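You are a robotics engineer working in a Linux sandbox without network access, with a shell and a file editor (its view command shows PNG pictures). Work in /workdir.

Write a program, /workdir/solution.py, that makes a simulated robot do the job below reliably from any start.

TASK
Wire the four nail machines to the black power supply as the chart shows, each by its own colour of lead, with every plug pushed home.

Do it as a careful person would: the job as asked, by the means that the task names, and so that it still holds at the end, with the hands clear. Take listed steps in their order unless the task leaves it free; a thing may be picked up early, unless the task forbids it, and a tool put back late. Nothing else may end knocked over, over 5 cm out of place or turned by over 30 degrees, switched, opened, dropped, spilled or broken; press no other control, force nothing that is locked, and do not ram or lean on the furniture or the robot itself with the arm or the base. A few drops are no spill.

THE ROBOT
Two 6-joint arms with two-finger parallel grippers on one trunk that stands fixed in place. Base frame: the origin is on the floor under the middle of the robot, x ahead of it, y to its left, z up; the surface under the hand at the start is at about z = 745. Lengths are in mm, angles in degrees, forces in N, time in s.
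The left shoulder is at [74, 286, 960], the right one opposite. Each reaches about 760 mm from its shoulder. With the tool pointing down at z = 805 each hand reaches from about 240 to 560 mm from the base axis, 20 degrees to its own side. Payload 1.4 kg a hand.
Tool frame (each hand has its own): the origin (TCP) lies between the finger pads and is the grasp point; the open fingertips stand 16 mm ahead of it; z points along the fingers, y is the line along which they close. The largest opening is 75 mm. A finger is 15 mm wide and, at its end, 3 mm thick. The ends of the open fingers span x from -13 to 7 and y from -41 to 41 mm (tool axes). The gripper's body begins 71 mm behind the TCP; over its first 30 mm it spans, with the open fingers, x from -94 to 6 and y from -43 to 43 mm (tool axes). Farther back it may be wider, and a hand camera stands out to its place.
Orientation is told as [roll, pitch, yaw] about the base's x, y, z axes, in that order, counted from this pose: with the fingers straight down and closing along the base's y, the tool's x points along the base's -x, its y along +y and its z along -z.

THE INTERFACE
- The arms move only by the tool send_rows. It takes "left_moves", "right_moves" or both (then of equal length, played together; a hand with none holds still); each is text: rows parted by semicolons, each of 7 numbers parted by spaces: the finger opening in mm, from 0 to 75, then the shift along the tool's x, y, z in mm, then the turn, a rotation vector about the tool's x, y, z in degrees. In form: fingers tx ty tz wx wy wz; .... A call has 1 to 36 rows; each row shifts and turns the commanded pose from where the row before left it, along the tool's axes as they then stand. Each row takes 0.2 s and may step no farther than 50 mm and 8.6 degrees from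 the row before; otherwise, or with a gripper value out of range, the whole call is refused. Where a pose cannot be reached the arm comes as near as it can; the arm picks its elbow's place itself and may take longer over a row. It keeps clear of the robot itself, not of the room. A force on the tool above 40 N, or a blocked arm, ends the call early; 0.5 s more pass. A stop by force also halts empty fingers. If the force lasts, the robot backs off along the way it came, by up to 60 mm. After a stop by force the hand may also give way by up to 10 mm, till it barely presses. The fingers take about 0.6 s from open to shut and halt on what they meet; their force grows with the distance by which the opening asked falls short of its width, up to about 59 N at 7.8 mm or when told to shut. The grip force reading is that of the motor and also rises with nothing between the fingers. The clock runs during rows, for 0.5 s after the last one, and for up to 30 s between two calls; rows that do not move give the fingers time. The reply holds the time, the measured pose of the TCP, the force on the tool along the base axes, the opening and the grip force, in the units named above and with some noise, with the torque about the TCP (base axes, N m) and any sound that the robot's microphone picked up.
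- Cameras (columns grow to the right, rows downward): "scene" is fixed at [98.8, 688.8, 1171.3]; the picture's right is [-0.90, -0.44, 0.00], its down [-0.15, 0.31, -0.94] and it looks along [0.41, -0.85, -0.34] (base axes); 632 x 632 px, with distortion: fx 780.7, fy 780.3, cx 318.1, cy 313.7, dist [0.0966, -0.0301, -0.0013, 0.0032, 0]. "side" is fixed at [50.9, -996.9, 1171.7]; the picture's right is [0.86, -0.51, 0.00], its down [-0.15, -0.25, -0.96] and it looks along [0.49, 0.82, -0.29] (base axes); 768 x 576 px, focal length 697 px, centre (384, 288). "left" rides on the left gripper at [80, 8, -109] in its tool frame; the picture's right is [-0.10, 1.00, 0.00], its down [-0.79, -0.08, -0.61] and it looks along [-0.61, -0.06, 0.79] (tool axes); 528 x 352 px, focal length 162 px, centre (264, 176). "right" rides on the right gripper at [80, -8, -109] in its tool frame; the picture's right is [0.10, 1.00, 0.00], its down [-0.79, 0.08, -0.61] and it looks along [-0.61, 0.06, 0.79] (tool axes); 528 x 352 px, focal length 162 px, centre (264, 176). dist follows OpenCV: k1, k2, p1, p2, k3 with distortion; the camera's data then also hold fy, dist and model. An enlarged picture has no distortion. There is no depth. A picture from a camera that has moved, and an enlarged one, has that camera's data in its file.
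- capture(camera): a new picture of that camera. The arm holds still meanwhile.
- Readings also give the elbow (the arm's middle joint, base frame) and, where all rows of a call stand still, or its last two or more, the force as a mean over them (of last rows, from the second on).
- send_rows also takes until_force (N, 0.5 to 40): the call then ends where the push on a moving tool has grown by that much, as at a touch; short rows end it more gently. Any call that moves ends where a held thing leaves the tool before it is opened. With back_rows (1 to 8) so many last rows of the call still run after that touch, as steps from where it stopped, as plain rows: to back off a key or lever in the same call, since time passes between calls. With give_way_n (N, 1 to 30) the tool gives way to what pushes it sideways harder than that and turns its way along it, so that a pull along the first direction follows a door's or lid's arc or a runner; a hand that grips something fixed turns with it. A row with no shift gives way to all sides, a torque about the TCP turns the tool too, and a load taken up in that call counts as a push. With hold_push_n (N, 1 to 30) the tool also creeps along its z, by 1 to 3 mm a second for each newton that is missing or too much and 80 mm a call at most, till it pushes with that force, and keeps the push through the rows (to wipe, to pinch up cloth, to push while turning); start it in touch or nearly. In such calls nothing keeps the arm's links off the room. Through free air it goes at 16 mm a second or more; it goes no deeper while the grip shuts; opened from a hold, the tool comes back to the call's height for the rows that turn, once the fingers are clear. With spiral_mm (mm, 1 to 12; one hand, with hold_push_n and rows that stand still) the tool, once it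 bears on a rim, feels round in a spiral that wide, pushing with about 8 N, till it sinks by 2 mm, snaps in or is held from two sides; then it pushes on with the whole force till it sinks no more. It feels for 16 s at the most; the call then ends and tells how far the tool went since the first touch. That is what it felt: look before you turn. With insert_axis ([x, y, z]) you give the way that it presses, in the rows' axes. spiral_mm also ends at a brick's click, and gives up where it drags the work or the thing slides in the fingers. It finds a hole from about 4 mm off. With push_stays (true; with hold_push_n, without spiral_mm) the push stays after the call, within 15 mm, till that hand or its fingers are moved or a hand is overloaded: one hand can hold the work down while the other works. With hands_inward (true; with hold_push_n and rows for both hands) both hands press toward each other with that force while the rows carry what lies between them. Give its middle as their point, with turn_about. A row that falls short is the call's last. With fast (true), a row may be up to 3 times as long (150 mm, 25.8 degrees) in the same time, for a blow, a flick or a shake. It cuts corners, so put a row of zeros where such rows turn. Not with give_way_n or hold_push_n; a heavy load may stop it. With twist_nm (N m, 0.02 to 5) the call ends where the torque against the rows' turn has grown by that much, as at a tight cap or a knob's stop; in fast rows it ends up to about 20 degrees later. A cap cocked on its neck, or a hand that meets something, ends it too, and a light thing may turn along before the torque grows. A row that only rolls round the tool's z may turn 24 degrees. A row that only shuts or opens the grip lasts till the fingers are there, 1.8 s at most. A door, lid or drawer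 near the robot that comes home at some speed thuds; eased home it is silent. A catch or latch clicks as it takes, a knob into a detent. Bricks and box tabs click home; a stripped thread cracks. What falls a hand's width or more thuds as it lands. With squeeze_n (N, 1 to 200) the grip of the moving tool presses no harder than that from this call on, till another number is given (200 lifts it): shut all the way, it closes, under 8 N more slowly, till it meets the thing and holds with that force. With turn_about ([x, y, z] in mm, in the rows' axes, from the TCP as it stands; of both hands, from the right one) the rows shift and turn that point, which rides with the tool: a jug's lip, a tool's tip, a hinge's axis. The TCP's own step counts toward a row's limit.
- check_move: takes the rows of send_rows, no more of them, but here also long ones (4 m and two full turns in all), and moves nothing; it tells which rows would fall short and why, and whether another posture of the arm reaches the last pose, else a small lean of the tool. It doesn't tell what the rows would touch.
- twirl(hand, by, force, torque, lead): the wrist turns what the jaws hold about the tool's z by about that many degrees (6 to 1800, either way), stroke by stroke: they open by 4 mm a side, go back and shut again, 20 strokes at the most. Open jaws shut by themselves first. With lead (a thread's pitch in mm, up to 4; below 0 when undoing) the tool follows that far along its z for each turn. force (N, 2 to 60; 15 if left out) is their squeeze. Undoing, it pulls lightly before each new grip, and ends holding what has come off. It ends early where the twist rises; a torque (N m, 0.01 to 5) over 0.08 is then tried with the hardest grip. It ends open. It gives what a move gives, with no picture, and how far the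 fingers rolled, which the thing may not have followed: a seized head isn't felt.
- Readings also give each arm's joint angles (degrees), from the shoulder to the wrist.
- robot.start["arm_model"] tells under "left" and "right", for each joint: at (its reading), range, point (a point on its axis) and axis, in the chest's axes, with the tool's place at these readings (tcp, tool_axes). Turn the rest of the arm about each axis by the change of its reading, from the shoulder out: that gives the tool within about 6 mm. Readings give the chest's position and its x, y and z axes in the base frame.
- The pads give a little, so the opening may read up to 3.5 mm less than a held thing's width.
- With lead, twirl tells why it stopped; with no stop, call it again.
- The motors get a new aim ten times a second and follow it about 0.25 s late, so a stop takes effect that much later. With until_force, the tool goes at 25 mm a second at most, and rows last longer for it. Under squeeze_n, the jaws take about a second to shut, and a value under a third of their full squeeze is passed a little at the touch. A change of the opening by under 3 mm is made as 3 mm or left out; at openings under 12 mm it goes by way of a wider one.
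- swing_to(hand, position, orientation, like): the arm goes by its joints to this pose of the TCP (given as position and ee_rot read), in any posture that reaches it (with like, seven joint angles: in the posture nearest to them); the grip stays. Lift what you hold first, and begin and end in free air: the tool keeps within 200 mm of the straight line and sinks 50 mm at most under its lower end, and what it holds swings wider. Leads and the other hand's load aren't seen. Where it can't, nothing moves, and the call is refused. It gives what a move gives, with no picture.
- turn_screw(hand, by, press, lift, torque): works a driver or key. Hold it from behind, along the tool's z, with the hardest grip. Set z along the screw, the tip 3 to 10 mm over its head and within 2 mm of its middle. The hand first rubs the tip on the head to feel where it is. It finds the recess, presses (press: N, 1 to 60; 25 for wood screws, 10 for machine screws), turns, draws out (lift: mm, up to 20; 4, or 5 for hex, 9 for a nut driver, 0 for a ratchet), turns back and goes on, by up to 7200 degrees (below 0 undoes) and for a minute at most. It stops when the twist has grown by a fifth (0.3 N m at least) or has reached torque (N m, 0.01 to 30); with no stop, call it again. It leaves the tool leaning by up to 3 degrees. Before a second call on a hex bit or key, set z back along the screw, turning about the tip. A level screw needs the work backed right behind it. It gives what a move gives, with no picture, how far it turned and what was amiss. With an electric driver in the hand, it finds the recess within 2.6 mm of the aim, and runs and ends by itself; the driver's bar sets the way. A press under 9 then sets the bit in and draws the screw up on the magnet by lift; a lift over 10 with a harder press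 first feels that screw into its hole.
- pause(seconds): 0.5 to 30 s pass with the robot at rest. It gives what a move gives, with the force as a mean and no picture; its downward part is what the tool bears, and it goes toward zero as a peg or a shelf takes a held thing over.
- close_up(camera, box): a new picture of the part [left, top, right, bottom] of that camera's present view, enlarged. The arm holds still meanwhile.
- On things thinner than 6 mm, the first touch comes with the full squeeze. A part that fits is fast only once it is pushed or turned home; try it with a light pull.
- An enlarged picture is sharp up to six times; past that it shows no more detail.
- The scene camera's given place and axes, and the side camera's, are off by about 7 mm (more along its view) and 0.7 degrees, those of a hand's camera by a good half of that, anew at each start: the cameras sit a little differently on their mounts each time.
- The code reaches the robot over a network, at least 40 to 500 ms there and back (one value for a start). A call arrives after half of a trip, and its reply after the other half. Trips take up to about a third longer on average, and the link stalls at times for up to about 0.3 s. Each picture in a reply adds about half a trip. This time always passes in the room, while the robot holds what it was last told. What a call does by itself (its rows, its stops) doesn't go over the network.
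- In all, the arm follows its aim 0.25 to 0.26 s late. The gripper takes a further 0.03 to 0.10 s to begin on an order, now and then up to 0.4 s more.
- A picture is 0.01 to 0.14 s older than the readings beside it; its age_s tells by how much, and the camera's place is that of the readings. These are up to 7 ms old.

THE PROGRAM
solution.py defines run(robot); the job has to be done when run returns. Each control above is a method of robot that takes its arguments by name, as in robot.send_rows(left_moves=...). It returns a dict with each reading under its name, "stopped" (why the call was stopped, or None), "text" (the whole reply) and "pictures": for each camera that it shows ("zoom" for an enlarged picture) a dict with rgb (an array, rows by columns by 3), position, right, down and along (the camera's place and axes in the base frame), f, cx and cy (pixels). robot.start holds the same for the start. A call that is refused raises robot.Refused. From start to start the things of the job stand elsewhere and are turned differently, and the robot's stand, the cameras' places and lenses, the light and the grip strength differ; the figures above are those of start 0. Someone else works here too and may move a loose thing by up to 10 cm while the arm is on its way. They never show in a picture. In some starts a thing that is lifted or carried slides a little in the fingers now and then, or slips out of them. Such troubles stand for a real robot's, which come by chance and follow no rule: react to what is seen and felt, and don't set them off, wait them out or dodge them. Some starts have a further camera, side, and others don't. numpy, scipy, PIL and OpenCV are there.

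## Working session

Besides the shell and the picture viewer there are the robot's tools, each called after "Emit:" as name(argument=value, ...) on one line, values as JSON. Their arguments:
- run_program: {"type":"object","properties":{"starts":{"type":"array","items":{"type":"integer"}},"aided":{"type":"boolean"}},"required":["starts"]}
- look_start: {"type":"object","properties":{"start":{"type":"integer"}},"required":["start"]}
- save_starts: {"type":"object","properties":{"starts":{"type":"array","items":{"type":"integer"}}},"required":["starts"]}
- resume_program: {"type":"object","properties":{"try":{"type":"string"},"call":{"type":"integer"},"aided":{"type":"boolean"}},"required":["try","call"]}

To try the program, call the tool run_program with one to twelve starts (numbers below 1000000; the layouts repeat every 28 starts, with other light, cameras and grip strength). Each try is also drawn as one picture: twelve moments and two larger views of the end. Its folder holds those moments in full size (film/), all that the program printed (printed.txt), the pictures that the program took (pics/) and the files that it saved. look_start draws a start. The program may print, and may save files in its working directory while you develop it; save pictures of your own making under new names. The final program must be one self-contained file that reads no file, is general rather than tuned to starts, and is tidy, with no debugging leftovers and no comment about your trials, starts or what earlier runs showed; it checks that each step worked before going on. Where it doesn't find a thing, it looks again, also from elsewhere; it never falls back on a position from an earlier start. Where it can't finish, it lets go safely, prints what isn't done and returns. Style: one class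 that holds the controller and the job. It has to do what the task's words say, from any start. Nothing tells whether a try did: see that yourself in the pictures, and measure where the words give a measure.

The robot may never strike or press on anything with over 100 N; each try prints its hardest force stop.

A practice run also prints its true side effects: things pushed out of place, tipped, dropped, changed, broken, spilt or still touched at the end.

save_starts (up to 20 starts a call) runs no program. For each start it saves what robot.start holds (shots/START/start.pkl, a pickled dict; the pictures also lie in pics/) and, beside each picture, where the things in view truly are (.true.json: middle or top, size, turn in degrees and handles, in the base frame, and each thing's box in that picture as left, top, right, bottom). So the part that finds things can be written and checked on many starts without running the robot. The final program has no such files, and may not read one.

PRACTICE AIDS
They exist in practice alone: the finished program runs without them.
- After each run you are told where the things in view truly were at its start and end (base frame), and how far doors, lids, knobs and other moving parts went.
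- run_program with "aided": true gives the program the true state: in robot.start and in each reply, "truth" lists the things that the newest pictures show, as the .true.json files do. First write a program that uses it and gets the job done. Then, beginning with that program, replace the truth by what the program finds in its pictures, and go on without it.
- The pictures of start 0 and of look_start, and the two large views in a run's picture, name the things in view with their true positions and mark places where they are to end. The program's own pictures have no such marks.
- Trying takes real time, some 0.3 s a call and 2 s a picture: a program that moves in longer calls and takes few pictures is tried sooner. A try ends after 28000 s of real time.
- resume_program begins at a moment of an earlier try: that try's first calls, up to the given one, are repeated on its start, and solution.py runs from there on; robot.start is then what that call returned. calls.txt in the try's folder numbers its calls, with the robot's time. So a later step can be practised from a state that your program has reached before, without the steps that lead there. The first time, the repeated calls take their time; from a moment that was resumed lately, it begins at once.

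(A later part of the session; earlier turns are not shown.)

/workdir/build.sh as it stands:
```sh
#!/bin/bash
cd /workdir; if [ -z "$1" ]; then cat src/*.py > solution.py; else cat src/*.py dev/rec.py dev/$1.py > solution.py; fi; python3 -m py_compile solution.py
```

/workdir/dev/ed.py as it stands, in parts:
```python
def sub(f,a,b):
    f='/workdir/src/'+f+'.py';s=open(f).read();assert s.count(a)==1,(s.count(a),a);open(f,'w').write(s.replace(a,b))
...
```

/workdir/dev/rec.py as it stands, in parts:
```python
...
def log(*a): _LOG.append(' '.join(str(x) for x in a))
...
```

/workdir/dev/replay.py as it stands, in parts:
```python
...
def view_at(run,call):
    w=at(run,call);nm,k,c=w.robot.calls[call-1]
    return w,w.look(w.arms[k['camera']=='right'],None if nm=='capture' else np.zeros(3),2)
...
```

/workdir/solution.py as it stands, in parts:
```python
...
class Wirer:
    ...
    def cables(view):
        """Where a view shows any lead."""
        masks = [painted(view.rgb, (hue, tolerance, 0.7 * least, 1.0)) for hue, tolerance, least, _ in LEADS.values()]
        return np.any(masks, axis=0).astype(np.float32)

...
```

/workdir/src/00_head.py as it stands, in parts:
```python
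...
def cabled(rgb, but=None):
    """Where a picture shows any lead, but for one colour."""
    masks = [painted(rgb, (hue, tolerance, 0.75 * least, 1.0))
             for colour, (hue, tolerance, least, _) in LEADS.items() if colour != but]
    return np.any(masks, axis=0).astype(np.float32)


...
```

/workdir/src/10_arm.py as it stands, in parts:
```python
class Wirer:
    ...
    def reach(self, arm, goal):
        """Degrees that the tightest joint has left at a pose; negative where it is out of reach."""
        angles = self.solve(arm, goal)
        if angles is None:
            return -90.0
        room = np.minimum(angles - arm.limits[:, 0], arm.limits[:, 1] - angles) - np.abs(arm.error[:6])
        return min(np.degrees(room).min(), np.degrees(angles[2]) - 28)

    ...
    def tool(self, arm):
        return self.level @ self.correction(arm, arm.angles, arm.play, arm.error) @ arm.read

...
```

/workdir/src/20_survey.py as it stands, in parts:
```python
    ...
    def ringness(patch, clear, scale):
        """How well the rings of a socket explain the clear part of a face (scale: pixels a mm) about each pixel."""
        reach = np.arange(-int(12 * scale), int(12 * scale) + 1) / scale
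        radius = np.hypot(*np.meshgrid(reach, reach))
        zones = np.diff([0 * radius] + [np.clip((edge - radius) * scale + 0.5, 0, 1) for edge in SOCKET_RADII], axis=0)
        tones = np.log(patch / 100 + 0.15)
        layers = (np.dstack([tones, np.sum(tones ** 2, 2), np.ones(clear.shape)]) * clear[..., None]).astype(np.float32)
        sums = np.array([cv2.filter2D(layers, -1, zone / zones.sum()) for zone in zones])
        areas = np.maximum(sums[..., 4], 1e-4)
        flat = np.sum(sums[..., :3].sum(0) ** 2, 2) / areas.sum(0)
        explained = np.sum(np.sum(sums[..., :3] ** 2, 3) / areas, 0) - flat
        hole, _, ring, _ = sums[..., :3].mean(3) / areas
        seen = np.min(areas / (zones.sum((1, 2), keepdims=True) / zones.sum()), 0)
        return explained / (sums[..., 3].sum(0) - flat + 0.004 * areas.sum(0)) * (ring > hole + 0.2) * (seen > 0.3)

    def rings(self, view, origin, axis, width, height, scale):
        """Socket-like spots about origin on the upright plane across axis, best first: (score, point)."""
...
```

```bash
cd /workdir && cat src/30_plugs.py src/40_plan.py
```

```text
    # ---- plugs

    @staticmethod
    def outline(view, shoulder, axis):
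        """Points on a plug's silhouette: their places along the axis, the points, and outward normals."""
        side = unit(np.cross(axis, view.camera[:3, 3] - shoulder))
        angles = np.linspace(0, 2 * np.pi, 40, endpoint=False)
        circle = np.outer(np.cos(angles), side) + np.outer(np.sin(angles), np.cross(axis, side))
        hulls, kept = [], []
        for part in (BODY, RELIEF):
            points = np.concatenate([shoulder + along * axis + radius * circle for along, radius in part])
            hulls.append(points[cv2.convexHull(project(view, points).astype(np.float32), returnPoints=False)[:, 0]])
        for hull, cover, count in zip(hulls, hulls[::-1], (72, 28)):
            loop = np.vstack([hull, hull[:1]])
            way = np.r_[0, np.cumsum(np.linalg.norm(np.diff(project(view, loop), axis=0), axis=1))]
            points = np.array([np.interp(np.arange(count) * way[-1] / count, way, c) for c in loop.T]).T
            pixels = project(view, points)
            normals = unit((np.roll(pixels, -1, 0) - np.roll(pixels, 1, 0))[:, ::-1] * [1, -1])
            normals *= np.sign(np.sum(normals * (pixels - pixels.mean(0))))
            cover = project(view, cover).astype(np.float32)
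            gap = np.array([-cv2.pointPolygonTest(cover, tuple(pixel), True) for pixel in pixels])
            along = (points - shoulder) @ axis
            keep = (gap > way[-1] / count / 2) & (along > RELIEF[1][0] + 0.5)
            kept.append((along[keep], points[keep], normals[keep]))
        return [np.concatenate(column) for column in zip(*kept)]

    def fit_plug(self, views, colour, shoulder, axis, doubt, slack=0.4, search=(4, 3, 2, 1.5, 1.2, 1.2)):
        """Fit a plug's silhouette to its paint's edges in some views.

        doubt is how far the first guess may be off: along the axis, sideways and upward in mm, then in yaw
        and pitch in degrees. Every view but the first may be out of place by slack.
        """
        maps = [cv2.GaussianBlur(strength(view.rgb, LEADS[colour]), (0, 0), 0.7) for view in views]
        covers = [cabled(view.rgb, colour) for view in views]
        left = unit(np.cross(UP, axis))
        frame = np.array([axis, left, np.cross(axis, left)])
        spread = np.r_[doubt[:3], np.radians(doubt[3:]), [1e-3] * 3, [slack] * (3 * len(views) - 3)]
        state = np.zeros(len(spread))
        for span in search:
            place, way = shoulder + state[:3] @ frame, unit(axis + state[3:5] @ frame[1:])
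            normal, pull, scores = np.diag(spread ** -2), -state / spread ** 2, []
            for k, (view, paint, cover) in enumerate(zip(views, maps, covers)):
                own = slice(5 + 3 * k, 8 + 3 * k)
                along, points, outward = self.outline(view, place + state[own], way)
                pixels = project(view, points)
                gain = np.array([np.sum((project(view, points + d) - pixels) * outward, 1) for d in np.eye(3)]).T
                size = np.linalg.norm(gain, axis=1)
                steps = np.arange(-span - 0.5, span + 0.51, 0.125)
                values = sample(paint, pixels[:, None] + (outward * size[:, None])[:, None] * steps[:, None])
                falls = values[:, :-8] - values[:, 8:]
                best = (falls * (1 - 0.4 * (steps[4:-4] / span) ** 2)).argmax(1)
                off = np.array([summit(fall, index) for fall, index in zip(falls, best)]) * 0.125 - span
                level = max(0.1, np.median(values[:, 0])) * np.minimum(1, size / 3)
                shown = 1 - sample(cover, (pixels - outward * size[:, None])[None])[0]
                clear = shown * np.clip(falls[np.arange(len(best)), best] / level * 4 - 0.6, 0, 1)
                weight = clear / (1 + (off / (0.3 * span)) ** 2) ** 2 / (0.35 ** 2 + (0.5 / size) ** 2)
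                slope = np.zeros((len(off), len(state)))
                slope[:, own] = gain / size[:, None]
                slope[:, :3] = slope[:, own] @ frame.T
                slope[:, 3:5] = slope[:, 1:3] * along[:, None]
                normal += slope.T @ (slope * weight[:, None])
                pull += slope.T @ (off * weight)
                scores.append(np.mean(clear * (np.abs(off) < 0.6 + 0.4 / size)) / max(0.7, shown.mean()))
            state = state + np.linalg.solve(normal, pull)
        return Record(colour=colour, shoulder=shoulder + state[:3] @ frame,
                      axis=unit(axis + state[3:5] @ frame[1:]), scores=np.array(scores))

    def spot_plugs(self, view, colour):
        """The plugs of a colour that a view shows lying on the bench."""
        eye = view.camera[:3, 3]
        span = np.arange(-1.5 * eye[2] - 60, 1.5 * eye[2] + 60)
        points = grid(np.r_[eye[:2], PLUG_RADIUS], heading(0), heading(90), span, span)
        mask = sample(painted(view.rgb, LEADS[colour]).astype(np.float32), project(view, points)) > 0.5
        cover = cabled(view.rgb, colour)
        mask |= (ndimage.binary_closing(mask, np.ones((3, 3)), 5)
                 & ndimage.binary_dilation(sample(cover, project(view, points)) > 0.3, iterations=2))
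        width = cv2.GaussianBlur(cv2.distanceTransform(mask.astype(np.uint8), cv2.DIST_L2, 5), (0, 0), 1.0)
        cores = points[(width > 3.4) & (width == ndimage.maximum_filter(width, 7))]
        paint = np.minimum(1, strength(view.rgb, LEADS[colour]) / 0.18)
        inner = [(a, s) for a in (-3, -10, -18, -25) for s in (-4, 0, 4)] + [(a, 0) for a in (-31, -35, -39, -43)]
        outer = [(a, s) for a in (-3, -14, -25) for s in (-8.5, 8.5)] + [(a, s) for a in (-40, -44) for s in (-5, 5)]
        guesses = []
        for core in cores:
            axes = np.array([heading(yaw) for yaw in range(0, 360, 12)])[:, None, None]
            ray = unit(core - eye)
            lead = 2.5 + PLUG_RADIUS * np.abs(axes @ ray) / np.sqrt(1 - (axes @ ray) ** 2)
            sides = unit(np.cross(axes, ray))
            shoulders = core + axes * np.arange(2, 25, 3)[:, None, None]

            def held(image, spots, ahead=0):
                along, across = np.array(spots, float).T[..., None]
                pixels = project(view, shoulders + axes * (along + ahead) + sides * across)
                return sample(image, pixels.reshape(-1, len(spots), 2)).mean(1).reshape(pixels.shape[:2])

            score = (held(np.maximum(paint, 0.6 * cover), inner) - 0.5 * held(paint, outer)
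                     - 0.5 * held(paint, [(0, -3), (0, 0), (0, 3)], lead[..., None]))
            i, j = np.unravel_index(score.argmax(), score.shape)
            guesses.append((score[i, j], shoulders[i, j, 0], axes[i, 0, 0]))
        plugs = []
        for score, shoulder, axis in sorted(guesses, key=lambda guess: -guess[0])[:12]:
            if score > 0.5 and all(np.linalg.norm(shoulder - 14 * axis - self.middle(plug)) > 11 for plug in plugs):
                plugs.append(self.fit_plug([view], colour, shoulder, axis, (6, 6, 2, 12, 3)))
        return [plug for plug in plugs if plug.scores[0] > 0.45
                and in_sight(view, project(view, plug.shoulder + np.outer([0, -34], plug.axis))).all()]

    @staticmethod
    def middle(plug):
        return plug.shoulder + plug.axis * BODY[1][0] / 2


    # ---- choosing the next plug

    def empty(self, colour=None):
        """The sockets that still wait for a plug, from left to right."""
        sockets = [s for s in self.inlets + self.outlets if not s.plug and colour in (None, s.colour)]
        return sorted(sockets, key=lambda socket: socket.centre @ self.row.right)

    def scan(self, spread):
        """Views from above of the bench in front of the row, to both sides of its middle."""
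        row, views = self.row, []
        nearest = min(self.arms, key=lambda arm: np.linalg.norm(self.tool(arm)[:3, 3] - row.middle))
        for side, back in product((nearest.side, -nearest.side), (45, 175)):
            spot = row.middle - side * spread * row.right - back * row.ahead + 150 * UP
            for arm, tilt in product(self.arms[::1 if spot[1] > -80 else -1], (0, 15, 30)):
                goal = pose(attitude(yaw_of(row.ahead), tilt), spot)
                if self.reach(arm, goal) > 2:
                    self.go(arm, goal)
                    views.append(self.look(arm))
                    break
        return views

    def loose_plugs(self, views, colour):
        """The plugs of a colour that lie in front of the row, each as the best view shows it."""
        seated = [socket.centre - 14 * socket.axis for socket in self.inlets + self.outlets if socket.plug]
        found, plugs = [], []
        for view in views:
            eye = view.camera[:3, 3]
            for plug in self.spot_plugs(view, colour):
                ray, place = unit(self.middle(plug) - eye), self.middle(plug) - self.row.middle
                if (abs(place @ self.row.right) < 520 and place @ self.row.ahead < 70
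                        and all(np.linalg.norm(np.cross(other - eye, ray)) > 12 for other in seated)):
                    plug.view = view
                    found.append((plug.scores[0] - 0.6 * ray[2], plug))
        for _, plug in sorted(found, key=lambda entry: -entry[0]):
            if all(np.linalg.norm(self.middle(plug) - self.middle(other)) > 12 for other in plugs):
                plugs.append(plug)
        return plugs[:len(self.empty(colour))]

    @staticmethod
    def crowding(views, plug, along, opening):
        """How much other cable, from 0 to 1, open fingers would come down on at a place along a plug."""
        points = grid((plug.shoulder + along * plug.axis) * [1, 1, 0], plug.axis, np.cross(UP, plug.axis),
                      np.arange(-8, 8.1), np.arange(-opening / 2 - 2, opening / 2 + 2.1))
        points = np.concatenate([points + height * UP for height in range(2, 40, 2)])
        taken = np.ones(points.shape[:2])
        for view in views:
            pixels = project(view, points)
            cover = cv2.dilate(cabled(view.rgb, plug.colour), np.ones((3, 3)))
            taken = np.minimum(taken, np.maximum(sample(cover, pixels), ~in_sight(view, pixels) & (view is not views[0])))
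        return min(1.0, taken.reshape(19, -1).max(0).sum() / 120)

    @staticmethod
    def grasp(plug, style):
        """The tool's pose for taking a lying plug, with the fingers' ends just off the bench."""
        rotation = attitude(yaw_of(plug.axis) + style.flip, style.tilt)
        spot = (plug.shoulder + style.hold * plug.axis) * [1, 1, 0]
        return pose(rotation, spot + 6.5 * np.sin(np.radians(style.tilt)) * UP - rotation @ FINGER_END)

    def ease(self, arm, goal):
        """The least of the joints' room in degrees and the hand's in mm, for coming down to a pose."""
        return min(self.reach(arm, goal), self.reach(arm, shifted(goal, 60 * UP)), 2 * self.clearance(goal) - 8)

    @staticmethod
    def presenting(held, socket, roll, gap):
        """The tool's pose that puts a held plug in line with a socket, its tip a gap short of it."""
        def axes(ahead, up):
            left = unit(np.cross(up, ahead))
            return np.c_[ahead, left, np.cross(ahead, left)]
        rotation = axes(socket.axis, turn(np.radians(roll) * socket.axis) @ UP) @ axes(held.axis, -UP).T
        return pose(rotation, socket.centre - (BARREL + gap) * socket.axis - rotation @ held.shoulder)

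    @staticmethod
    def carried(frame, plug):
        """A plug in other axes."""
        return Record(colour=plug.colour, shoulder=apply(frame, plug.shoulder), axis=frame[:3, :3] @ plug.axis)

    def stance(self, arm, socket):
        """The sideways lean with which an arm can push a plug into a socket, or None."""
        plug = Record(colour=None, shoulder=PLUG_RADIUS * UP, axis=heading(0))
        held = self.carried(inverse(self.grasp(plug, PLUGGING)), plug)
        for roll in (0, -8 * arm.side, -16 * arm.side, 8 * arm.side, 16 * arm.side):
            far, home = (self.presenting(held, socket, roll, gap) for gap in (35, -BARREL))
            if min(self.reach(arm, far), self.reach(arm, home)) > 5:
                return roll
        return None

    def resting_place(self, views, plug, arm, style, socket):
        """Where to lay a plug down so that it can be taken afresh for a socket, or None."""
        row, takers = self.row, [taker for taker in self.arms if self.stance(taker, socket) is not None]
        points = grid(row.middle + 2 * UP, row.right, row.ahead, np.arange(-400, 400, 2), np.arange(-240, 40, 2))
        seen, taken = False, False
        for view in views:
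            pixels = project(view, points)
            clear = in_sight(view, pixels) & (unit(view.camera[:3, 3] - points)[..., 2] > 0.6)
            seen, taken = seen | clear, taken | (clear & (sample(self.cables(view), pixels) > 0.4))
        room = 2 * ndimage.distance_transform_edt(np.pad(seen & ~taken, 1))[1:-1, 1:-1]
        cells, options = np.argwhere(room[::6, ::6] > 6) * 6, []
        for yaw in range(-60, 61, 15):
            way = np.array([np.cos(np.radians(yaw)), -np.sin(np.radians(yaw))]) / 2
            free = np.min([ndimage.map_coordinates(room, (cells + along * way).T, order=1) + spare
                           for along, spare in ((0, 0), (18, 6), (-18, 6), (-45, 16))], axis=0)
            places, axis = points[cells[:, 0], cells[:, 1]], heading(yaw_of(row.ahead) + yaw)
            costs = (np.linalg.norm(places - self.middle(plug), axis=1) / 100 + np.maximum(0, 28 - free) / 5
                     + np.linalg.norm(places - socket.centre, axis=1) / 200 + abs(yaw) / 60)
            options += [(cost, place + 4 * UP + 14 * axis, axis) for cost, place in zip(costs, places)]
        spring = min(0.8, 0.4 + 0.2 * socket.regrips)
        for _, shoulder, axis in sorted(options, key=lambda option: option[0])[:4000]:
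            laid = Record(shoulder=shoulder, axis=axis)
            sprung = Record(shoulder=shoulder, axis=heading(yaw_of(axis) + spring * wrap(yaw_of(plug.axis) - yaw_of(axis))))
            if (any(all(self.ease(taker, self.grasp(lie, PLUGGING)) > 7 for lie in (sprung, laid)) for taker in takers)
                    and self.ease(arm, self.grasp(laid, style)) > 3):
                return laid
        return None

    def failed(self, plug):
        """The picks that went wrong where a plug lies."""
        return [failure for failure in self.failures if np.linalg.norm(failure.place - self.middle(plug)) < 20]

    def choose(self, views):
        """The most promising next move: a plug, its socket, the arm and grip, and where to regrip if need be."""
        options = []
        for rank, colour in enumerate(ORDER):
            sockets = self.empty(colour)
            plugs = self.loose_plugs(views, colour) if sockets else []
            if len(plugs) == 2:
                right = np.cross(plugs[0].axis + plugs[1].axis, UP)
                plugs.sort(key=lambda plug: plug.shoulder @ right)
            for plug in plugs:
                plug.crowding = self.crowding([plug.view] + views, plug, BODY_HOLD, OPENING)
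            sockets and self.log("seen", colour, [(*p.shoulder[:2].round(), round(yaw_of(p.axis)), p.scores[0].round(2),
                                                   round(float(p.crowding), 1)) for p in plugs])
            for (i, plug), arm, style in product(enumerate(plugs), self.arms, GRIPS):
                ease = self.ease(arm, self.grasp(plug, style))
                if ease < 1:
                    continue
                cost = (2.5 * rank + 8 * len(sockets) + 3 * plug.crowding + max(0, 5 - ease) / 5
                        + 0.15 * GRIPS.index(style) + 20 * max(0, 0.7 - plug.scores[0])
                        + sum(0.7 + (failure.style == style) for failure in self.failed(plug)))
                for j, socket in enumerate(sockets):
                    direct = style == PLUGGING and self.stance(arm, socket) is not None
                    crossed = len(plugs) == 2 and i != j
                    options.append(Record(cost=cost + (2 + socket.regrips) * (not direct) + 5 * crossed, plug=plug,
                                          arm=arm, style=style, socket=socket, direct=direct, rest=None))
        for move in sorted(options, key=lambda option: option.cost)[:16]:
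            if not move.direct:
                move.rest = self.resting_place(views, move.plug, move.arm, move.style, move.socket)
            if move.direct or move.rest:
                return move
        return None
```

```bash
cd /workdir && cat src/50_act.py src/90_end.py; cat dev/rec.py dev/x.py dev/y.py dev/t5.py dev/t6.py dev/lg.sh dev/top.py dev/replay.py dev/ed.py dev/t4.py
```

```text
    # ---- handling a plug

    def locate_plug(self, arm, plug, style):
        """Come down over a lying plug and measure it from close by: the plug, or None, and the two views."""
        above = Record(hold=BODY_HOLD, flip=style.flip, tilt=style.tilt)
        self.go(arm, shifted(self.grasp(plug, above), 60 * UP))
        high = self.look(arm, self.middle(plug), 3)
        seen = [self.fit_plug([high], plug.colour, plug.shoulder, plug.axis, (4, 4, 2, 8, 2))]
        seen += [other for other in self.spot_plugs(high, plug.colour)
                 if other.axis @ plug.axis > 0.95 and np.linalg.norm(other.shoulder - plug.shoulder) < 15]
        plug = max(seen, key=lambda other: other.scores[0])
        if plug.scores[0] < 0.5:
            self.log("pick: not there", plug.scores)
            return None, []
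        self.move(arm, [shifted(self.grasp(plug, above), 24 * UP)], step=12)
        views = [self.look(arm, self.middle(plug), 3), high]
        plug = self.fit_plug(views, plug.colour, plug.shoulder, plug.axis, (4, 4, 2, 5, 2))
        self.log("pick", plug.shoulder, yaw_of(plug.axis).round(), plug.axis[2].round(2), plug.scores)
        return plug if plug.scores[0] > 0.5 else None, views

    def pick(self, arm, plug, style, overhead):
        """Take a lying plug; the fingers come down where no other cable is and slide along to it."""
        failure = Record(place=self.middle(plug), style=style, landing=None)
        self.failures.append(failure)
        arm.opening = OPENING
        plug, views = self.locate_plug(arm, plug, style)
        if plug is None:
            return False
        goal, axis = self.grasp(plug, style), unit(plug.axis * [1, 1, 0])

        def risk(landing):
            along, opening = landing
            return (self.crowding(views[::-1] + overhead, plug, along, opening) + abs(along - style.hold) / 200
                    + sum(other.landing == landing for other in self.failed(plug))
                    + 9 * (self.ease(arm, shifted(goal, (along - style.hold) * axis)) < 0))

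        landings = [(style.hold, OPENING - 3), (-44, 14), (-56, 14), (12, 14), (24, 14)]
        along, arm.opening = failure.landing = min(landings, key=risk)
        down = shifted(goal, (along - style.hold) * axis)
        self.log("  landing", along, np.array([risk(landing) for landing in landings]))
        self.move(arm, [shifted(end, 45 * UP) for end in (goal, down) if along != style.hold] + [shifted(down, 17 * UP)], 10)
        self.creep(arm, shifted(down, 15 * UP), -UP, 1.5)
        self.creep(arm, down, -UP, 2.0, pace=6)
        if along != style.hold:
            self.grip(arm, OPENING)
            self.creep(arm, goal, axis * np.sign(style.hold - along), 2.0, pace=8)
        self.grip(arm, 0, 2)
        arm.held = self.carried(inverse(self.tool(arm)), plug)
        arm.held.shoulder[1] = arm.held.axis[1] = 0
        self.log("  width", arm.width, (self.tool(arm) - goal)[:3, 3], self.lag(arm), self.robot.last[arm.name + "_grip_force"])
        least, most = (9.5, 11.4) if style.hold == BODY_HOLD else (2.5, 11.4)
        if (least < arm.width < most and np.linalg.norm((self.tool(arm) - goal)[:3, 3]) < 6
                and self.move(arm, [shifted(goal, 8 * UP - 15 * axis)], step=6)):
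            self.failures.pop()
            return True
        self.let_go(arm)
        return False

    def let_go(self, arm):
        """Open the fingers and draw them out upward."""
        self.grip(arm, OPENING, 2)
        arm.held = None
        self.nudge(arm, 30 * UP - 15 * self.tool(arm)[:3, 2])

    def lay_down(self, arm, rest, style):
        """Put the held plug on the bench at rest, or where it is if its lead won't go that far."""
        if arm.width > 2:
            goal = self.grasp(rest, style)
            if not self.go(arm, shifted(goal, 12 * UP)) and arm.width > 2:
                here = self.tool(arm)
                goal = shifted(here, (goal - here)[2, 3] * UP)
                while self.clearance(goal) < 8:
                    goal = shifted(goal, -10 * self.row.ahead)
                self.move(arm, [shifted(goal, (here - goal)[2, 3] * UP), shifted(goal, 12 * UP)])
            if arm.width > 2:
                self.creep(arm, shifted(goal, UP), -UP, 6, pace=8)
        self.let_go(arm)

    def inspect(self, arm, socket, roll):
        """Measure the held plug and the socket in one picture through the fingers; False if either is not seen."""
        aside = 0.35 * (arm.mount[1, 3] + arm.error[7])
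        for gap, drop in ((28, 10), (20, 8), (36, 14)):
            goal = self.presenting(arm.held, socket, roll, gap)
            goal = shifted(goal, aside * goal[:3, 1] - drop * UP)
            close = np.linalg.norm((goal - self.tool(arm))[:3, 3]) < 45
            if not (self.move(arm, [goal], step=10) if close else self.go(arm, goal)) or arm.width < 8.5:
                return False
            self.creep(arm, goal, socket.axis, 2.0)
            view = self.look(arm, (socket.centre + apply(self.tool(arm), self.middle(arm.held))) / 2, 4)
            plug = self.carried(view.tool, arm.held)
            plug = self.fit_plug([view], plug.colour, plug.shoulder, plug.axis, (2, 1, 3, 1, 8))
            spots = self.rings(view, socket.centre, socket.axis, 7, 7, 3)
            held = self.carried(inverse(view.tool), plug)
            self.log("  inspect", held.shoulder, held.axis, plug.scores, [(round(a, 2), b - socket.centre) for a, b in spots])
            if plug.scores[0] > 0.45:
                arm.held = held
                if spots:
                    socket.centre = spots[0][1]
                    return True
        return False

    def press(self, arm, socket):
        """Push the held plug straight in, harder and harder until it snaps; returns how far it went."""
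        def depth(force):
            return (apply(self.tool(arm), arm.held.shoulder) - socket.centre) @ socket.axis + BARREL - FLEX * force

        def rest():
            return shifted(touch, self.level[:3, :3].T @ socket.axis * np.clip(depths[-1] - depths[0], 0, BARREL))

        touch = shifted(arm.aim, -self.level[:3, :3].T @ socket.axis * max(0, self.lag(arm) @ socket.axis - 3))
        depths = [depth(0)]
        for force in (3, 7, 11, 14, 16, 18, 20, 21.5):
            moved = self.send(arm, line(arm.aim, self.bearing(arm, rest(), socket.centre, force * socket.axis), 12))
            depths.append(depth(force))
            snapped = "snap" in self.heard
            if snapped or not moved or (force > 10 and depths[-1] - depths[1] < 1.5 and depths[-1] < 3.5):
                break
        self.send(arm, line(arm.aim, rest(), 12) + [rest()])
        self.log("  press", force, snapped, np.round(depths, 1), self.offs(arm, socket), self.lag(arm))
        return snapped or (depths[-1] - depths[1] > 4.5 and depths[-1] > 5.5)

    def plug_in(self, arm, socket):
        """Bring the held plug home in a socket and let go of it; where that fails, lay it down in front."""
        roll = self.stance(arm, socket)
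        for left, up in ((0, 0), (0, 0), (0, -2), (0, 2), (2, 0), (-2, 0)):
            if not self.inspect(arm, socket, roll):
                break
            offset = left * np.cross(UP, socket.axis) + up * UP
            goals = [shifted(self.presenting(arm.held, socket, roll, gap), offset) for gap in (20, 8, 3, -2)]
            n = len(self.robot.calls)
            if not (self.move(arm, goals[:2], step=8) and self.creep(arm, goals[2], socket.axis, 0.8)
                    and self.creep(arm, goals[3], socket.axis, 1.3, pace=1.5)):
                break
            self.log("  touch", len(self.robot.calls) - n, self.offs(arm, socket), (arm.aim - arm.read)[:3, 3])
            if self.press(arm, socket):
                socket.plug = True
                self.let_go(arm)
                return True
            if not self.move(arm, goals[:1], step=6):
                break
        self.lay_down(arm, Record(shoulder=socket.centre - 70 * socket.axis, axis=socket.axis), PLUGGING)
        return False

    def offs(self, arm, socket):
        return np.array([socket.axis, np.cross(UP, socket.axis), UP]) @ (apply(self.tool(arm), arm.held.shoulder) - socket.centre)

    def seated(self, arm, socket):
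        """Look whether a socket holds its plug straight and home, and note the answer."""
        spot = socket.centre - 45 * socket.axis + 45 * UP
        self.go(arm, pose(attitude(yaw_of(socket.axis), 25, self.stance(arm, socket)), spot))
        view = self.look(arm, socket.centre - 14 * socket.axis, 4)
        plug = self.fit_plug([view], socket.colour, socket.centre, socket.axis, (5, 4, 1, 4, 5))
        self.log("  seated", socket.name, plug.shoulder - socket.centre, plug.axis - socket.axis, plug.scores)
        socket.plug = bool(plug.scores[0] > 0.5 and plug.axis @ socket.axis > np.cos(np.radians(8)))
        return socket.plug

    # ---- the job

    def wire(self):
        """Plug in one plug after the other, looking over the bench before each."""
        spreads = [150, 330, 60]
        for _ in range(24):
            if not self.empty():
                return
            self.ck()
            views, move = [], None
            for spread in spreads:
                views += self.scan(spread)
                move = self.choose(views)
                if move:
                    break
            else:
                return
            self.log("MOVE", move.plug.colour, move.plug.shoulder.round(), move.socket.name, move.arm.name, vars(move.style),
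                     round(move.cost, 1), move.rest and (move.rest.shoulder.round(), round(yaw_of(move.rest.axis))))
            if not self.pick(move.arm, move.plug, move.style, views):
                continue
            if move.direct:
                self.plug_in(move.arm, move.socket)
            else:
                move.socket.regrips += 1
                self.lay_down(move.arm, move.rest, move.style)

    def work(self):
        if not (self.survey() and self.read_chart()):
            print("Not done: the machines, the supply or the chart could not be made out.")
        else:
            self.wire()
            self.ck()
            self.scan(150)
            for socket in self.empty():
                print(f"Not done: the {socket.colour} lead is not in the {socket.name}.")
        for arm in self.arms:
            self.park(arm)

def run(robot):
    Wirer(robot).work()


import pickle as _pk, time as _tm, traceback as _tb
np.set_printoptions(precision=2, suppress=True, linewidth=200)
_LOG = []
def log(*a): _LOG.append(' '.join(str(x) for x in a))
class Rec:
    def __init__(s, robot):
        s.r = robot; s.start = robot.start; s.Refused = robot.Refused; s.calls = []; s.last = robot.start
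    def __getattr__(s, name):
        def f(**k):
            r = getattr(s.r, name)(**k)
            c = dict(r); c['pictures'] = {n: {a: (cv2.imencode('.png', b)[1] if a == 'rgb' else b) for a, b in p.items()} for n, p in r['pictures'].items()}
            s.calls.append((name, k, c)); s.last = r
            if r['stopped']: log('  STOP', len(s.calls), r['stopped'])
            return r
        return f
def run(robot):
    r = Rec(robot)
    try: main(r)
    except Exception: print(_tb.format_exc()[-1200:])
    _pk.dump((robot.start, r.calls), open('rec.pkl', 'wb'))
    open('log.txt', 'w').write('\n'.join(_LOG) + '\n')
def ck(w, name, **extra):
    d = {k: v for k, v in w.__dict__.items() if k not in ('robot', 'views', 'links')}
    log('CK', name, len(w.robot.calls))
    _pk.dump((d, extra), open(f'ck_{name}.pkl', 'wb'))
def load(r, path):
    w = Wirer.__new__(Wirer); w.__dict__, extra = _pk.load(open('/workdir/runs/' + path, 'rb'))
    w.robot = r; w.views = []; w.links = []
    if 'left_position' in r.start: w.take(r.start)
    return w, Record(**extra)
def extra_text(r):
    return [l for l in r.last['text'].split('\n') if not l.startswith(('t:', 'left', 'right', 'chest'))]
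def truth(r, name):
    return [(t['centre'], t.get('yaw'), t.get('tilt')) for t in r.last.get('truth', []) if t['name'] == name]
np.set_printoptions(legacy='1.25')
Wirer.log = lambda s, *a: log(len(s.robot.calls), *a)
Wirer.ck = lambda s: ck(s, len(s.robot.calls))
def main(r):
    w = Wirer(r); w.work()
def main(r):
    w, e = load(r, '007_start0/ck_pre.pkl'); sh, ax, G = e.sh, e.ax, e.G
    L, R = w.arms; s = w.inlets[3]
    w.move(L, [shifted(G, -25 * s.axis)], step=6)
    p0 = L.read[:3, 3].copy(); a0 = L.aim[:3, 3].copy()
    D = []
    def st(): D.append(np.r_[L.aim[:3, 3] - a0, L.read[:3, 3] - a0, np.degrees(w.solve(L, w.level @ L.aim)), np.degrees(L.angles)])
    st()
    for k in range(4): w.take(r.pause(seconds=1.0)); st()
    for d in np.eye(3):
        for sg in [1] * 10 + [-1] * 16 + [1] * 6:
            w.send(L, [shifted(L.aim, 0.6 * sg * d)]); st()
    np.save('D.npy', D)
from replay import *
r=Replay('runs/'+sys.argv[1]);w=Wirer(r)
w.overview(0);w.calibrate();w.balance();w.row=w.find_row();w.sweep(60,130);w.calibrate();print(w.dbg[1:],w.row)
w.robot=None
pickle.dump(w.__dict__,open('tmp/w6.pkl','wb'))
from replay import *
w=Wirer.__new__(Wirer);w.__dict__=pickle.load(open('tmp/w6.pkl','rb'))
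P=np.array(eval(sys.argv[1]))
ims=[];lab=[]
for p in P:
  vs=w.facing(p,w.row.ahead,10)
  for v in vs[::-1]:
    a=np.arange(-20,20.01,1.);px=project(v,grid(p,w.row.right,-UP,a,a))
    im=sample(v.rgb,px)
    sc=w.ringness(im,in_sight(v,px),1.0)[16:25,16:25].max()
    ims.append(im[...,::-1]);lab.append('%.2f %d'%(sc,yaw_of(p-v.camera[:3,3])))
mont(ims,10,'tmp/m.png',140,lab)
#!/bin/bash
# usage: lg.sh run pattern
grep -E "$2" runs/$1/log.txt | sed "s/array//g; s/np.float64//g; s/'hold': //; s/'flip': //; s/'tilt': //; s/  */ /g; s/\[ /[/g; s/\. / /g; s/\.\]/]/g; s/((\[/[/g" | cut -c1-${3:-170}
# top.py run [cols] [ck list]: top-down mosaic of the scan after each checkpoint
from replay import *
import re
def top(run,sel=None):
    r=Replay('runs/'+run);ims=[];lab=[]
    cks=sorted(int(re.findall(r'ck_(\d+)',f)[0]) for f in glob.glob(f'runs/{run}/ck_[0-9]*.pkl'))
    for n in cks:
        if sel and n not in sel and cks.index(n)-len(cks) not in sel: continue
        w=Wirer.__new__(Wirer);w.__dict__,_=pickle.load(open(f'runs/{run}/ck_{n}.pkl','rb'));w.robot=r;r.i=n;vs=[]
        while len(vs)<4 and r.i<len(r.calls) and r.calls[r.i][0]!='close_up':
            nm,k,c=r.calls[r.i]
            if nm=='capture': vs.append(w.look(w.arms[k['camera']=='right']))
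            else: w.take(getattr(r,nm)())
        if not vs: continue
        P=grid(w.row.middle+4*UP,w.row.right,-w.row.ahead,np.arange(-450,450),np.arange(-110,330))
        best=np.zeros(P.shape[:2]);im=np.zeros(P.shape,np.uint8)
        for v in vs:
            px=project(v,P);q=in_sight(v,px)*unit(v.camera[:3,3]-P)[...,2]
            im[q>best]=sample(v.rgb,px)[q>best];best=np.maximum(best,q)
        ims.append(im[...,::-1].copy());lab.append(f'{run} {n}')
    return ims,lab
if __name__=='__main__':
    I,L=[],[]
    for a in sys.argv[2:]:
        a=a.split(':');i,l=top(a[0],[int(x) for x in a[1].split(',')] if a[1:] else None);I+=i;L+=l
    c=int(sys.argv[1]);mont(I,c,'tmp/m.png',min(900,1600//c),L)
import pickle,cv2,glob,sys,numpy as np,time
sys.path.insert(0,'/workdir/dev');from mont import mont
np.set_printoptions(precision=2,suppress=True,linewidth=200)
exec(compile(''.join(open(f).read() for f in sorted(glob.glob('/workdir/src/*.py'))),'/workdir/tmp/all.py','exec'))
open('/workdir/tmp/all.py','w').write(''.join(open(f).read() for f in sorted(glob.glob('/workdir/src/*.py'))))
class End(Exception): pass
class Replay:
    class Refused(Exception): pass
    def __init__(s,run): s.start,s.calls=pickle.load(open(run+'/rec.pkl','rb'));s.i=0
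    def __getattr__(s,name):
        if name.startswith('__'): raise AttributeError(name)
        def f(**k):
            if s.i>=len(s.calls): raise End()
            n,kk,r=s.calls[s.i];s.i+=1
            if n!=name: raise End(f'{s.i}: {n} != {name}')
            r=dict(r);r['pictures']={n:{a:(cv2.imdecode(b,1) if a=='rgb' else b) for a,b in p.items()} for n,p in r['pictures'].items()}
            s.last=r;return r
        return f
import re as _re
def at(run,call,cache={}):
    """Wirer state of the last checkpoint before `call`, with readings just before that call."""
    run='/workdir/runs/'+run
    if run not in cache: cache[run]=Replay(run)
    r=cache[run];cks=sorted(int(_re.findall(r'ck_(\d+)',f)[0]) for f in glob.glob(run+'/ck_[0-9]*.pkl'))
    n=max([c for c in cks if c<call] or cks[:1])
    w=Wirer.__new__(Wirer);w.__dict__,_=pickle.load(open(f'{run}/ck_{n}.pkl','rb'));w.robot=r
    for nm,k,c in r.calls[min(n,max(0,call-9)):call-1]:
        if nm=='send_rows': w.take(c)
    r.i=call-1;return w
def view_at(run,call):
    w=at(run,call);nm,k,c=w.robot.calls[call-1]
    return w,w.look(w.arms[k['camera']=='right'],None if nm=='capture' else np.zeros(3),2)
Wirer.log=lambda s,*a:print(*a)
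Wirer.ck=lambda s:None
def sub(f,a,b):
    f='/workdir/src/'+f+'.py';s=open(f).read();assert s.count(a)==1,(s.count(a),a);open(f,'w').write(s.replace(a,b))
def span(f,a,b,new):
    f='/workdir/src/'+f+'.py';s=open(f).read();i=s.index(a);j=s.index(b,i+1) if b else len(s);open(f,'w').write(s[:i]+new+s[j:])
from replay import *
import cProfile,pstats
r=Replay(sys.argv[1]);w=Wirer(r)
om=Wirer.map_station
def ms(self):
    t=time.process_time();ok=om(self);print('map',ok,r.i,time.process_time()-t,self.dbg3);return ok
Wirer.map_station=ms
of=Wirer.find_sockets
def fs(self):
    t=time.process_time();p=of(self);print('sock',np.array(p),time.process_time()-t);return p
Wirer.find_sockets=fs
oc=Wirer.calibrate
def ca(self):
    t=time.process_time();p=oc(self);print('cal',p,r.i,self.dbg[1:],time.process_time()-t);return p
Wirer.calibrate=ca
try: print(w.survey(),r.i,w.dbg2)
except End as e: print(e)
```

```bash
cd /workdir && export OMP_NUM_THREADS=1 OPENBLAS_NUM_THREADS=1 && python3 - <<'E'
import sys;sys.path.insert(0,'dev')
from ed import *
sub('40_plan','self.cables(view)','cabled(view.rgb)')
E
python3 dev/t6.py "[[468,-366.8,25.2]]"; cat dev/mont.py
```

```text
import sys,cv2,numpy as np
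def mont(ims,cols,out,w=None,labels=None):
    if w is None: w=max(i.shape[1] for i in ims)
    ims=[cv2.resize(i,(w,int(i.shape[0]*w/i.shape[1])),interpolation=cv2.INTER_AREA if i.shape[1]>w else cv2.INTER_CUBIC) for i in ims]
    h=max(i.shape[0] for i in ims)
    rows=(len(ims)+cols-1)//cols
    M=np.zeros((rows*h,cols*w,3),np.uint8)
    for k,i in enumerate(ims):
        r,c=divmod(k,cols)
        M[r*h:r*h+i.shape[0],c*w:(c+1)*w]=i
        if labels: cv2.putText(M,str(labels[k]),(c*w+3,r*h+14),0,0.5,(0,255,255),1)
    cv2.imwrite(out,M)
if __name__=='__main__':
    out,cols,w=sys.argv[1],int(sys.argv[2]),int(sys.argv[3])
    fs=sys.argv[4:]
    mont([cv2.imread(f) for f in fs],cols,out,w or None,['/'.join(f.split('/')[-3:]).replace('pics/','')[-32:] for f in fs])
```

View /workdir/tmp/m.png

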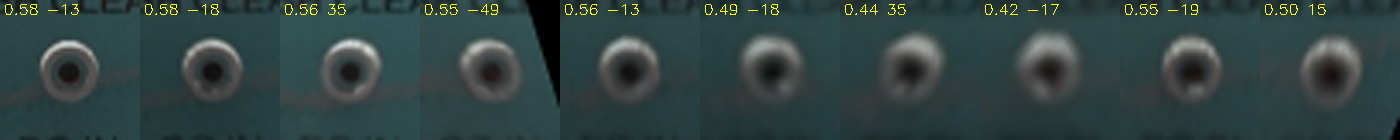

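```bash
cd /workdir && export OMP_NUM_THREADS=1 OPENBLAS_NUM_THREADS=1 && cat > dev/t8.py <<'E'
from replay import *
import re
for run in sys.argv[1:]:
    L=[l for l in open(f'runs/{run}/log.txt') if 'inspect' in l]
    for l in L:
        n=int(l.split()[0])
        w,v=view_at(run,n)
        tip=v.tool[:3,3]
        s=min(w.inlets+w.outlets,key=lambda s:np.linalg.norm(s.centre-50*s.axis-tip))
        sp=w.rings(v,s.centre,s.axis,7,7,3)
        print(run,n,s.name,[(round(float(a),2),(b-s.centre).round(2)) for a,b in sp])
E
python3 dev/t8.py 012_start3 012_start0 > tmp/a.txt
python3 - <<'E'
import sys;sys.path.insert(0,'dev')
from ed import *
sub('20_survey','''        tones = np.log(patch''','''        crown = np.clip(-4 * reach[:, None] / np.maximum(radius, 1) - 1.5, 0, 1) * zones[2]  # catches the light
        zones = np.array([*zones[:2], zones[2] - crown, crown, zones[3]])
        tones = np.log(patch''')
sub('20_survey','''        hole, _, ring, _ = sums[..., :3].mean(3) / areas
        seen = np.min(areas / (zones.sum((1, 2), keepdims=True) / zones.sum()), 0)
''','''        hole, ring = (sums[part, ..., :3].mean(3).sum(0) / areas[part].sum(0) for part in ([0], [2, 3]))
        seen = np.min((areas / (zones.sum((1, 2), keepdims=True) / zones.sum()))[[0, 1, 2, 4]], 0)
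''')
E
python3 dev/t8.py 012_start3 012_start0 > tmp/b.txt; paste tmp/a.txt <(cut -d'[' -f2- tmp/b.txt) | sed 's/array//g'; python3 dev/t6.py "[[468,-366.8,25.2]]"; python3 dev/t4.py runs/012_start3
```

```text
012_start3 222 outlet 1 [(0.7, ([-0.01,  0.28,  0.33]))]	(0.73, ([-0.01,  0.28,  0.31]))]
012_start3 269 brush cleaner [(0.6, ([-0.01,  0.18, -0.61]))]	(0.69, ([-0.01,  0.18, -0.62]))]
012_start3 310 dust fan [(0.74, ([-0.03,  0.62,  0.28]))]	(0.78, ([-0.03,  0.62,  0.33]))]
012_start3 357 outlet 3 [(0.63, ([-0.03,  1.  , -0.19]))]	(0.68, ([-0.03,  0.99, -0.21]))]
012_start3 456 nail drill [(0.71, ([ 0.01, -0.57, -0.16]))]	(0.77, ([ 0.01, -0.58, -0.12]))]
012_start3 507 outlet 4 [(0.63, ([-0.02,  0.77, -0.1 ]))]	(0.67, ([-0.02,  0.77, -0.13]))]
012_start3 623 outlet 2 [(0.74, ([ 0.  , -0.08, -0.03]))]	(0.77, ([ 0.  , -0.08, -0.06]))]
012_start3 873 wax warmer [(0.6, ([ 0.  , -0.02, -0.29]))]	(0.61, ([ 0.  , -0.02, -0.27]))]
012_start0 103 brush cleaner [(0.76, ([ 0.03, -0.72, -0.56]))]	(0.81, ([ 0.03, -0.72, -0.57]))]
012_start0 147 outlet 1 [(0.73, ([-0.02,  0.47, -0.  ]))]	(0.76, ([-0.02,  0.46, -0.03]))]
012_start0 193 outlet 3 [(0.75, ([ 0.01, -0.25,  0.5 ]))]	(0.75, ([ 0.01, -0.18,  0.49]))]
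012_start0 294 outlet 4 [(0.75, ([-0.01,  0.27, -0.39]))]	(0.77, ([-0.01,  0.27, -0.42]))]
012_start0 582 wax warmer [(0.76, ([ 0.  , -0.08, -0.62]))]	(0.82, ([ 0.  , -0.08, -0.62]))]
cal True 38 (1101, np.float64(0.0009754191447105666)) 1.9351024680000002
cal True 79 (5502, np.float64(0.0013106416896990075)) 4.356616147
sock [[ 449.2   174.57   25.61]
 [ 514.33   44.16   24.14]
 [ 518.51  -82.32   23.89]
 [ 517.21  -40.17   23.75]
 [ 515.69    2.04   24.06]
 [ 462.86 -216.8    24.77]
 [ 444.59  324.71   26.03]
 [ 468.11 -367.06   24.74]] 16.521658522000003
map True 79 34.528864476 [array([95., 98., 91.]), array([28., 29., 30.]), array([29., 30., 32.]), array([30., 30., 32.]), array([29., 30., 31.]), array([68., 54., 77.]), array([85., 63., 69.]), array([46., 68., 69.])]
True 79 (array([0.63, 0.62, 0.61]), array([ 485.37,  337.99,  492.7 , -177.43,  507.93, -379.27]))
```

View /workdir/tmp/m.png

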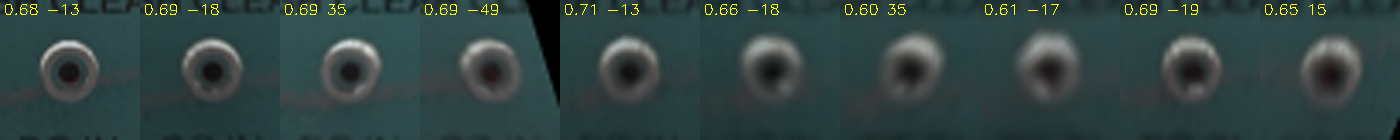

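```bash
cd /workdir && ./build.sh x
```

```text
(no output)
```

Emit:
run_program(starts=[0,2,3,1], aided=true)

```text
start 0: the program ran to its end; ended at 865 s after 546 calls; force stops 0; side effects: none; picture: runs/013_start0/film.png
truly, at the start (base frame, mm): red lead middle [439.0, -313.0, 747.0]; red plug middle [430.0, -143.0, 751.0], turned 176.0 degrees; red plug middle [474.0, -147.0, 751.0], turned 0.0 degrees; green lead middle [340.0, 187.0, 747.0]; green plug middle [332.0, 17.0, 751.0], turned 155.0 degrees; green plug middle [377.0, 21.0, 751.0], turned -179.0 degrees; yellow lead middle [377.0, 120.0, 748.0]; yellow plug middle [357.0, -49.0, 751.0], turned 2.0 degrees; yellow plug middle [402.0, -48.0, 751.0], turned 3.0 degrees; blue lead middle [325.0, -359.0, 747.0]; blue plug middle [343.0, -190.0, 751.0], turned -13.0 degrees; blue plug middle [387.0, -201.0, 751.0], turned -13.0 degrees; wax warmer middle [573.0, -286.0, 796.0], turned -88.0 degrees; dust fan middle [560.0, 104.0, 779.0], turned -88.0 degrees; brush cleaner middle [579.0, -436.0, 797.0], turned -88.0 degrees; nail drill middle [555.0, 254.0, 791.0], turned -88.0 degrees
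truly, at the end (base frame, mm): red lead middle [412.0, 14.0, 757.0]; red plug middle [496.0, 252.0, 779.0], turned -83.0 degrees; red plug middle [570.0, -153.0, 779.0], turned -82.0 degrees; green lead middle [378.0, -29.0, 759.0]; green plug middle [568.0, -111.0, 779.0], turned 94.0 degrees; green plug middle [501.0, 102.0, 779.0], turned 161.0 degrees; yellow lead middle [384.0, -157.0, 757.0]; yellow plug middle [515.0, -288.0, 779.0], turned -94.0 degrees; yellow plug middle [567.0, -69.0, 779.0], turned 96.0 degrees; blue lead middle [412.0, -217.0, 756.0]; blue plug middle [565.0, -27.0, 778.0], turned -79.0 degrees; blue plug middle [520.0, -437.0, 779.0], turned 89.0 degrees; brush cleaner middle [579.0, -435.0, 797.0], turned -88.0 degrees; gel polish bottle middle [398.0, -707.0, 780.0], turned -88.0 degrees; nail drill middle [556.0, 254.0, 791.0], turned -88.0 degrees; wax warmer middle [574.0, -286.0, 796.0], turned -88.0 degrees

start 2: the program ran to its end; ended at 800 s after 583 calls; force stops 0; side effects: none; picture: runs/013_start2/film.png
truly, at the start (base frame, mm): red lead middle [371.0, -165.0, 747.0]; red plug middle [323.0, -1.0, 751.0], turned -174.0 degrees; red plug middle [368.0, 5.0, 751.0], turned 11.0 degrees; green lead middle [303.0, 289.0, 747.0]; green plug middle [266.0, 123.0, 751.0], turned 135.0 degrees; green plug middle [311.0, 119.0, 751.0], turned 172.0 degrees; yellow lead middle [374.0, 246.0, 747.0]; yellow plug middle [355.0, 77.0, 751.0], turned 2.0 degrees; yellow plug middle [400.0, 79.0, 751.0], turned 170.0 degrees; blue lead middle [315.0, -264.0, 747.0]; blue plug middle [278.0, -114.0, 751.0], turned -151.0 degrees; blue plug middle [316.0, -91.0, 751.0], turned 36.0 degrees; dust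 fan middle [489.0, 175.0, 779.0], turned -88.0 degrees; wax warmer middle [503.0, -215.0, 796.0], turned -88.0 degrees; nail drill middle [484.0, 325.0, 791.0], turned -88.0 degrees; brush cleaner middle [508.0, -365.0, 797.0], turned -88.0 degrees
truly, at the end (base frame, mm): red lead middle [366.0, 70.0, 761.0]; red plug middle [423.0, 322.0, 779.0], turned -85.0 degrees; red plug middle [500.0, -84.0, 779.0], turned 67.0 degrees; green lead middle [307.0, 48.0, 758.0]; green plug middle [498.0, -42.0, 779.0], turned -68.0 degrees; green plug middle [430.0, 173.0, 779.0], turned -170.0 degrees; yellow lead middle [334.0, -43.0, 757.0]; yellow plug middle [441.0, -218.0, 778.0], turned 99.0 degrees; yellow plug middle [496.0, 0.0, 779.0], turned -108.0 degrees; blue lead middle [368.0, -113.0, 758.0]; blue plug middle [494.0, 42.0, 779.0], turned 63.0 degrees; blue plug middle [447.0, -366.0, 779.0], turned 85.0 degrees; gel polish bottle middle [327.0, -636.0, 780.0], turned -88.0 degrees; nail drill middle [483.0, 325.0, 791.0], turned -88.0 degrees; brush cleaner middle [507.0, -364.0, 797.0], turned -88.0 degrees; gel polish bottle middle [392.0, -634.0, 780.0], turned -88.0 degrees

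start 3: the program ran to its end; ended at 999 s after 605 calls; force stops 0; side effects: none; picture: runs/013_start3/film.png
truly, at the start (base frame, mm): red lead middle [412.0, -304.0, 747.0]; red plug middle [384.0, -151.0, 751.0], turned -155.0 degrees; red plug middle [424.0, -132.0, 751.0], turned 28.0 degrees; green lead middle [364.0, 139.0, 747.0]; green plug middle [266.0, -1.0, 751.0], turned 126.0 degrees; green plug middle [306.0, -21.0, 751.0], turned 150.0 degrees; yellow lead middle [376.0, 191.0, 749.0]; yellow plug middle [348.0, 33.0, 751.0], turned -3.0 degrees; yellow plug middle [388.0, 20.0, 751.0], turned 155.0 degrees; blue lead middle [233.0, -360.0, 739.0]; blue plug middle [262.0, -193.0, 751.0], turned -19.0 degrees; blue plug middle [304.0, -207.0, 751.0], turned -19.0 degrees; dust fan middle [489.0, 175.0, 779.0], turned -88.0 degrees; wax warmer middle [503.0, -215.0, 796.0], turned -88.0 degrees; nail drill middle [484.0, 325.0, 791.0], turned -88.0 degrees; brush cleaner middle [508.0, -365.0, 797.0], turned -88.0 degrees
truly, at the end (base frame, mm): red lead middle [335.0, 104.0, 757.0]; red plug middle [424.0, 322.0, 779.0], turned -84.0 degrees; red plug middle [500.0, -83.0, 779.0], turned 85.0 degrees; green lead middle [390.0, 116.0, 757.0]; green plug middle [498.0, -42.0, 779.0], turned -71.0 degrees; green plug middle [430.0, 173.0, 780.0], turned -55.0 degrees; yellow lead middle [361.0, -15.0, 762.0]; yellow plug middle [440.0, -215.0, 779.0], turned 80.0 degrees; yellow plug middle [496.0, 1.0, 779.0], turned -90.0 degrees; blue lead middle [342.0, -155.0, 756.0]; blue plug middle [495.0, 42.0, 779.0], turned -86.0 degrees; blue plug middle [447.0, -365.0, 779.0], turned 82.0 degrees; gel polish bottle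 middle [327.0, -636.0, 780.0], turned -88.0 degrees; nail drill middle [484.0, 325.0, 791.0], turned -88.0 degrees; brush cleaner middle [507.0, -365.0, 797.0], turned -89.0 degrees; gel polish bottle middle [392.0, -634.0, 780.0], turned -88.0 degrees

start 1: the program ran to its end; ended at 1416 s after 1121 calls; force stops 0; side effects: none; picture: runs/013_start1/film.png
truly, at the start (base frame, mm): red lead middle [465.0, 220.0, 749.0]; red plug middle [383.0, 375.0, 751.0], turned -159.0 degrees; red plug middle [428.0, 380.0, 751.0], turned 128.0 degrees; green lead middle [122.0, 564.0, 747.0]; green plug middle [209.0, 417.0, 751.0], turned 178.0 degrees; green plug middle [244.0, 445.0, 751.0], turned -142.0 degrees; yellow lead middle [209.0, 603.0, 747.0]; yellow plug middle [302.0, 461.0, 751.0], turned 45.0 degrees; yellow plug middle [336.0, 491.0, 751.0], turned -146.0 degrees; blue lead middle [490.0, 137.0, 747.0]; blue plug middle [390.0, 277.0, 751.0], turned -159.0 degrees; blue plug middle [432.0, 289.0, 751.0], turned 10.0 degrees; dust fan middle [322.0, 619.0, 779.0], turned -43.0 degrees; power supply middle [550.0, 578.0, 779.0], turned -43.0 degrees; wax warmer middle [607.0, 353.0, 796.0], turned -43.0 degrees; nail drill middle [212.0, 722.0, 791.0], turned -43.0 degrees
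truly, at the end (base frame, mm): red lead middle [324.0, 389.0, 752.0]; red plug middle [388.0, 523.0, 751.0], turned -99.0 degrees; red plug middle [510.0, 445.0, 779.0], turned -15.0 degrees; green lead middle [113.0, 557.0, 752.0]; green plug middle [208.0, 421.0, 751.0], turned 43.0 degrees; green plug middle [282.0, 576.0, 779.0], turned -31.0 degrees; yellow lead middle [433.0, 432.0, 761.0]; yellow plug middle [449.0, 503.0, 779.0], turned 136.0 degrees; yellow plug middle [567.0, 311.0, 779.0], turned -43.0 degrees; blue lead middle [383.0, 413.0, 756.0]; blue plug middle [418.0, 531.0, 778.0], turned -42.0 degrees; blue plug middle [605.0, 287.0, 778.0], turned -122.0 degrees; dust fan middle [323.0, 620.0, 779.0], turned -43.0 degrees; nail drill middle [211.0, 722.0, 791.0], turned -43.0 degrees; power supply middle [550.0, 579.0, 779.0], turned -43.0 degrees; wax warmer middle [608.0, 354.0, 796.0], turned -43.0 degrees
Not done: the red lead is not in the nail drill.
Not done: the green lead is not in the outlet 3.
```

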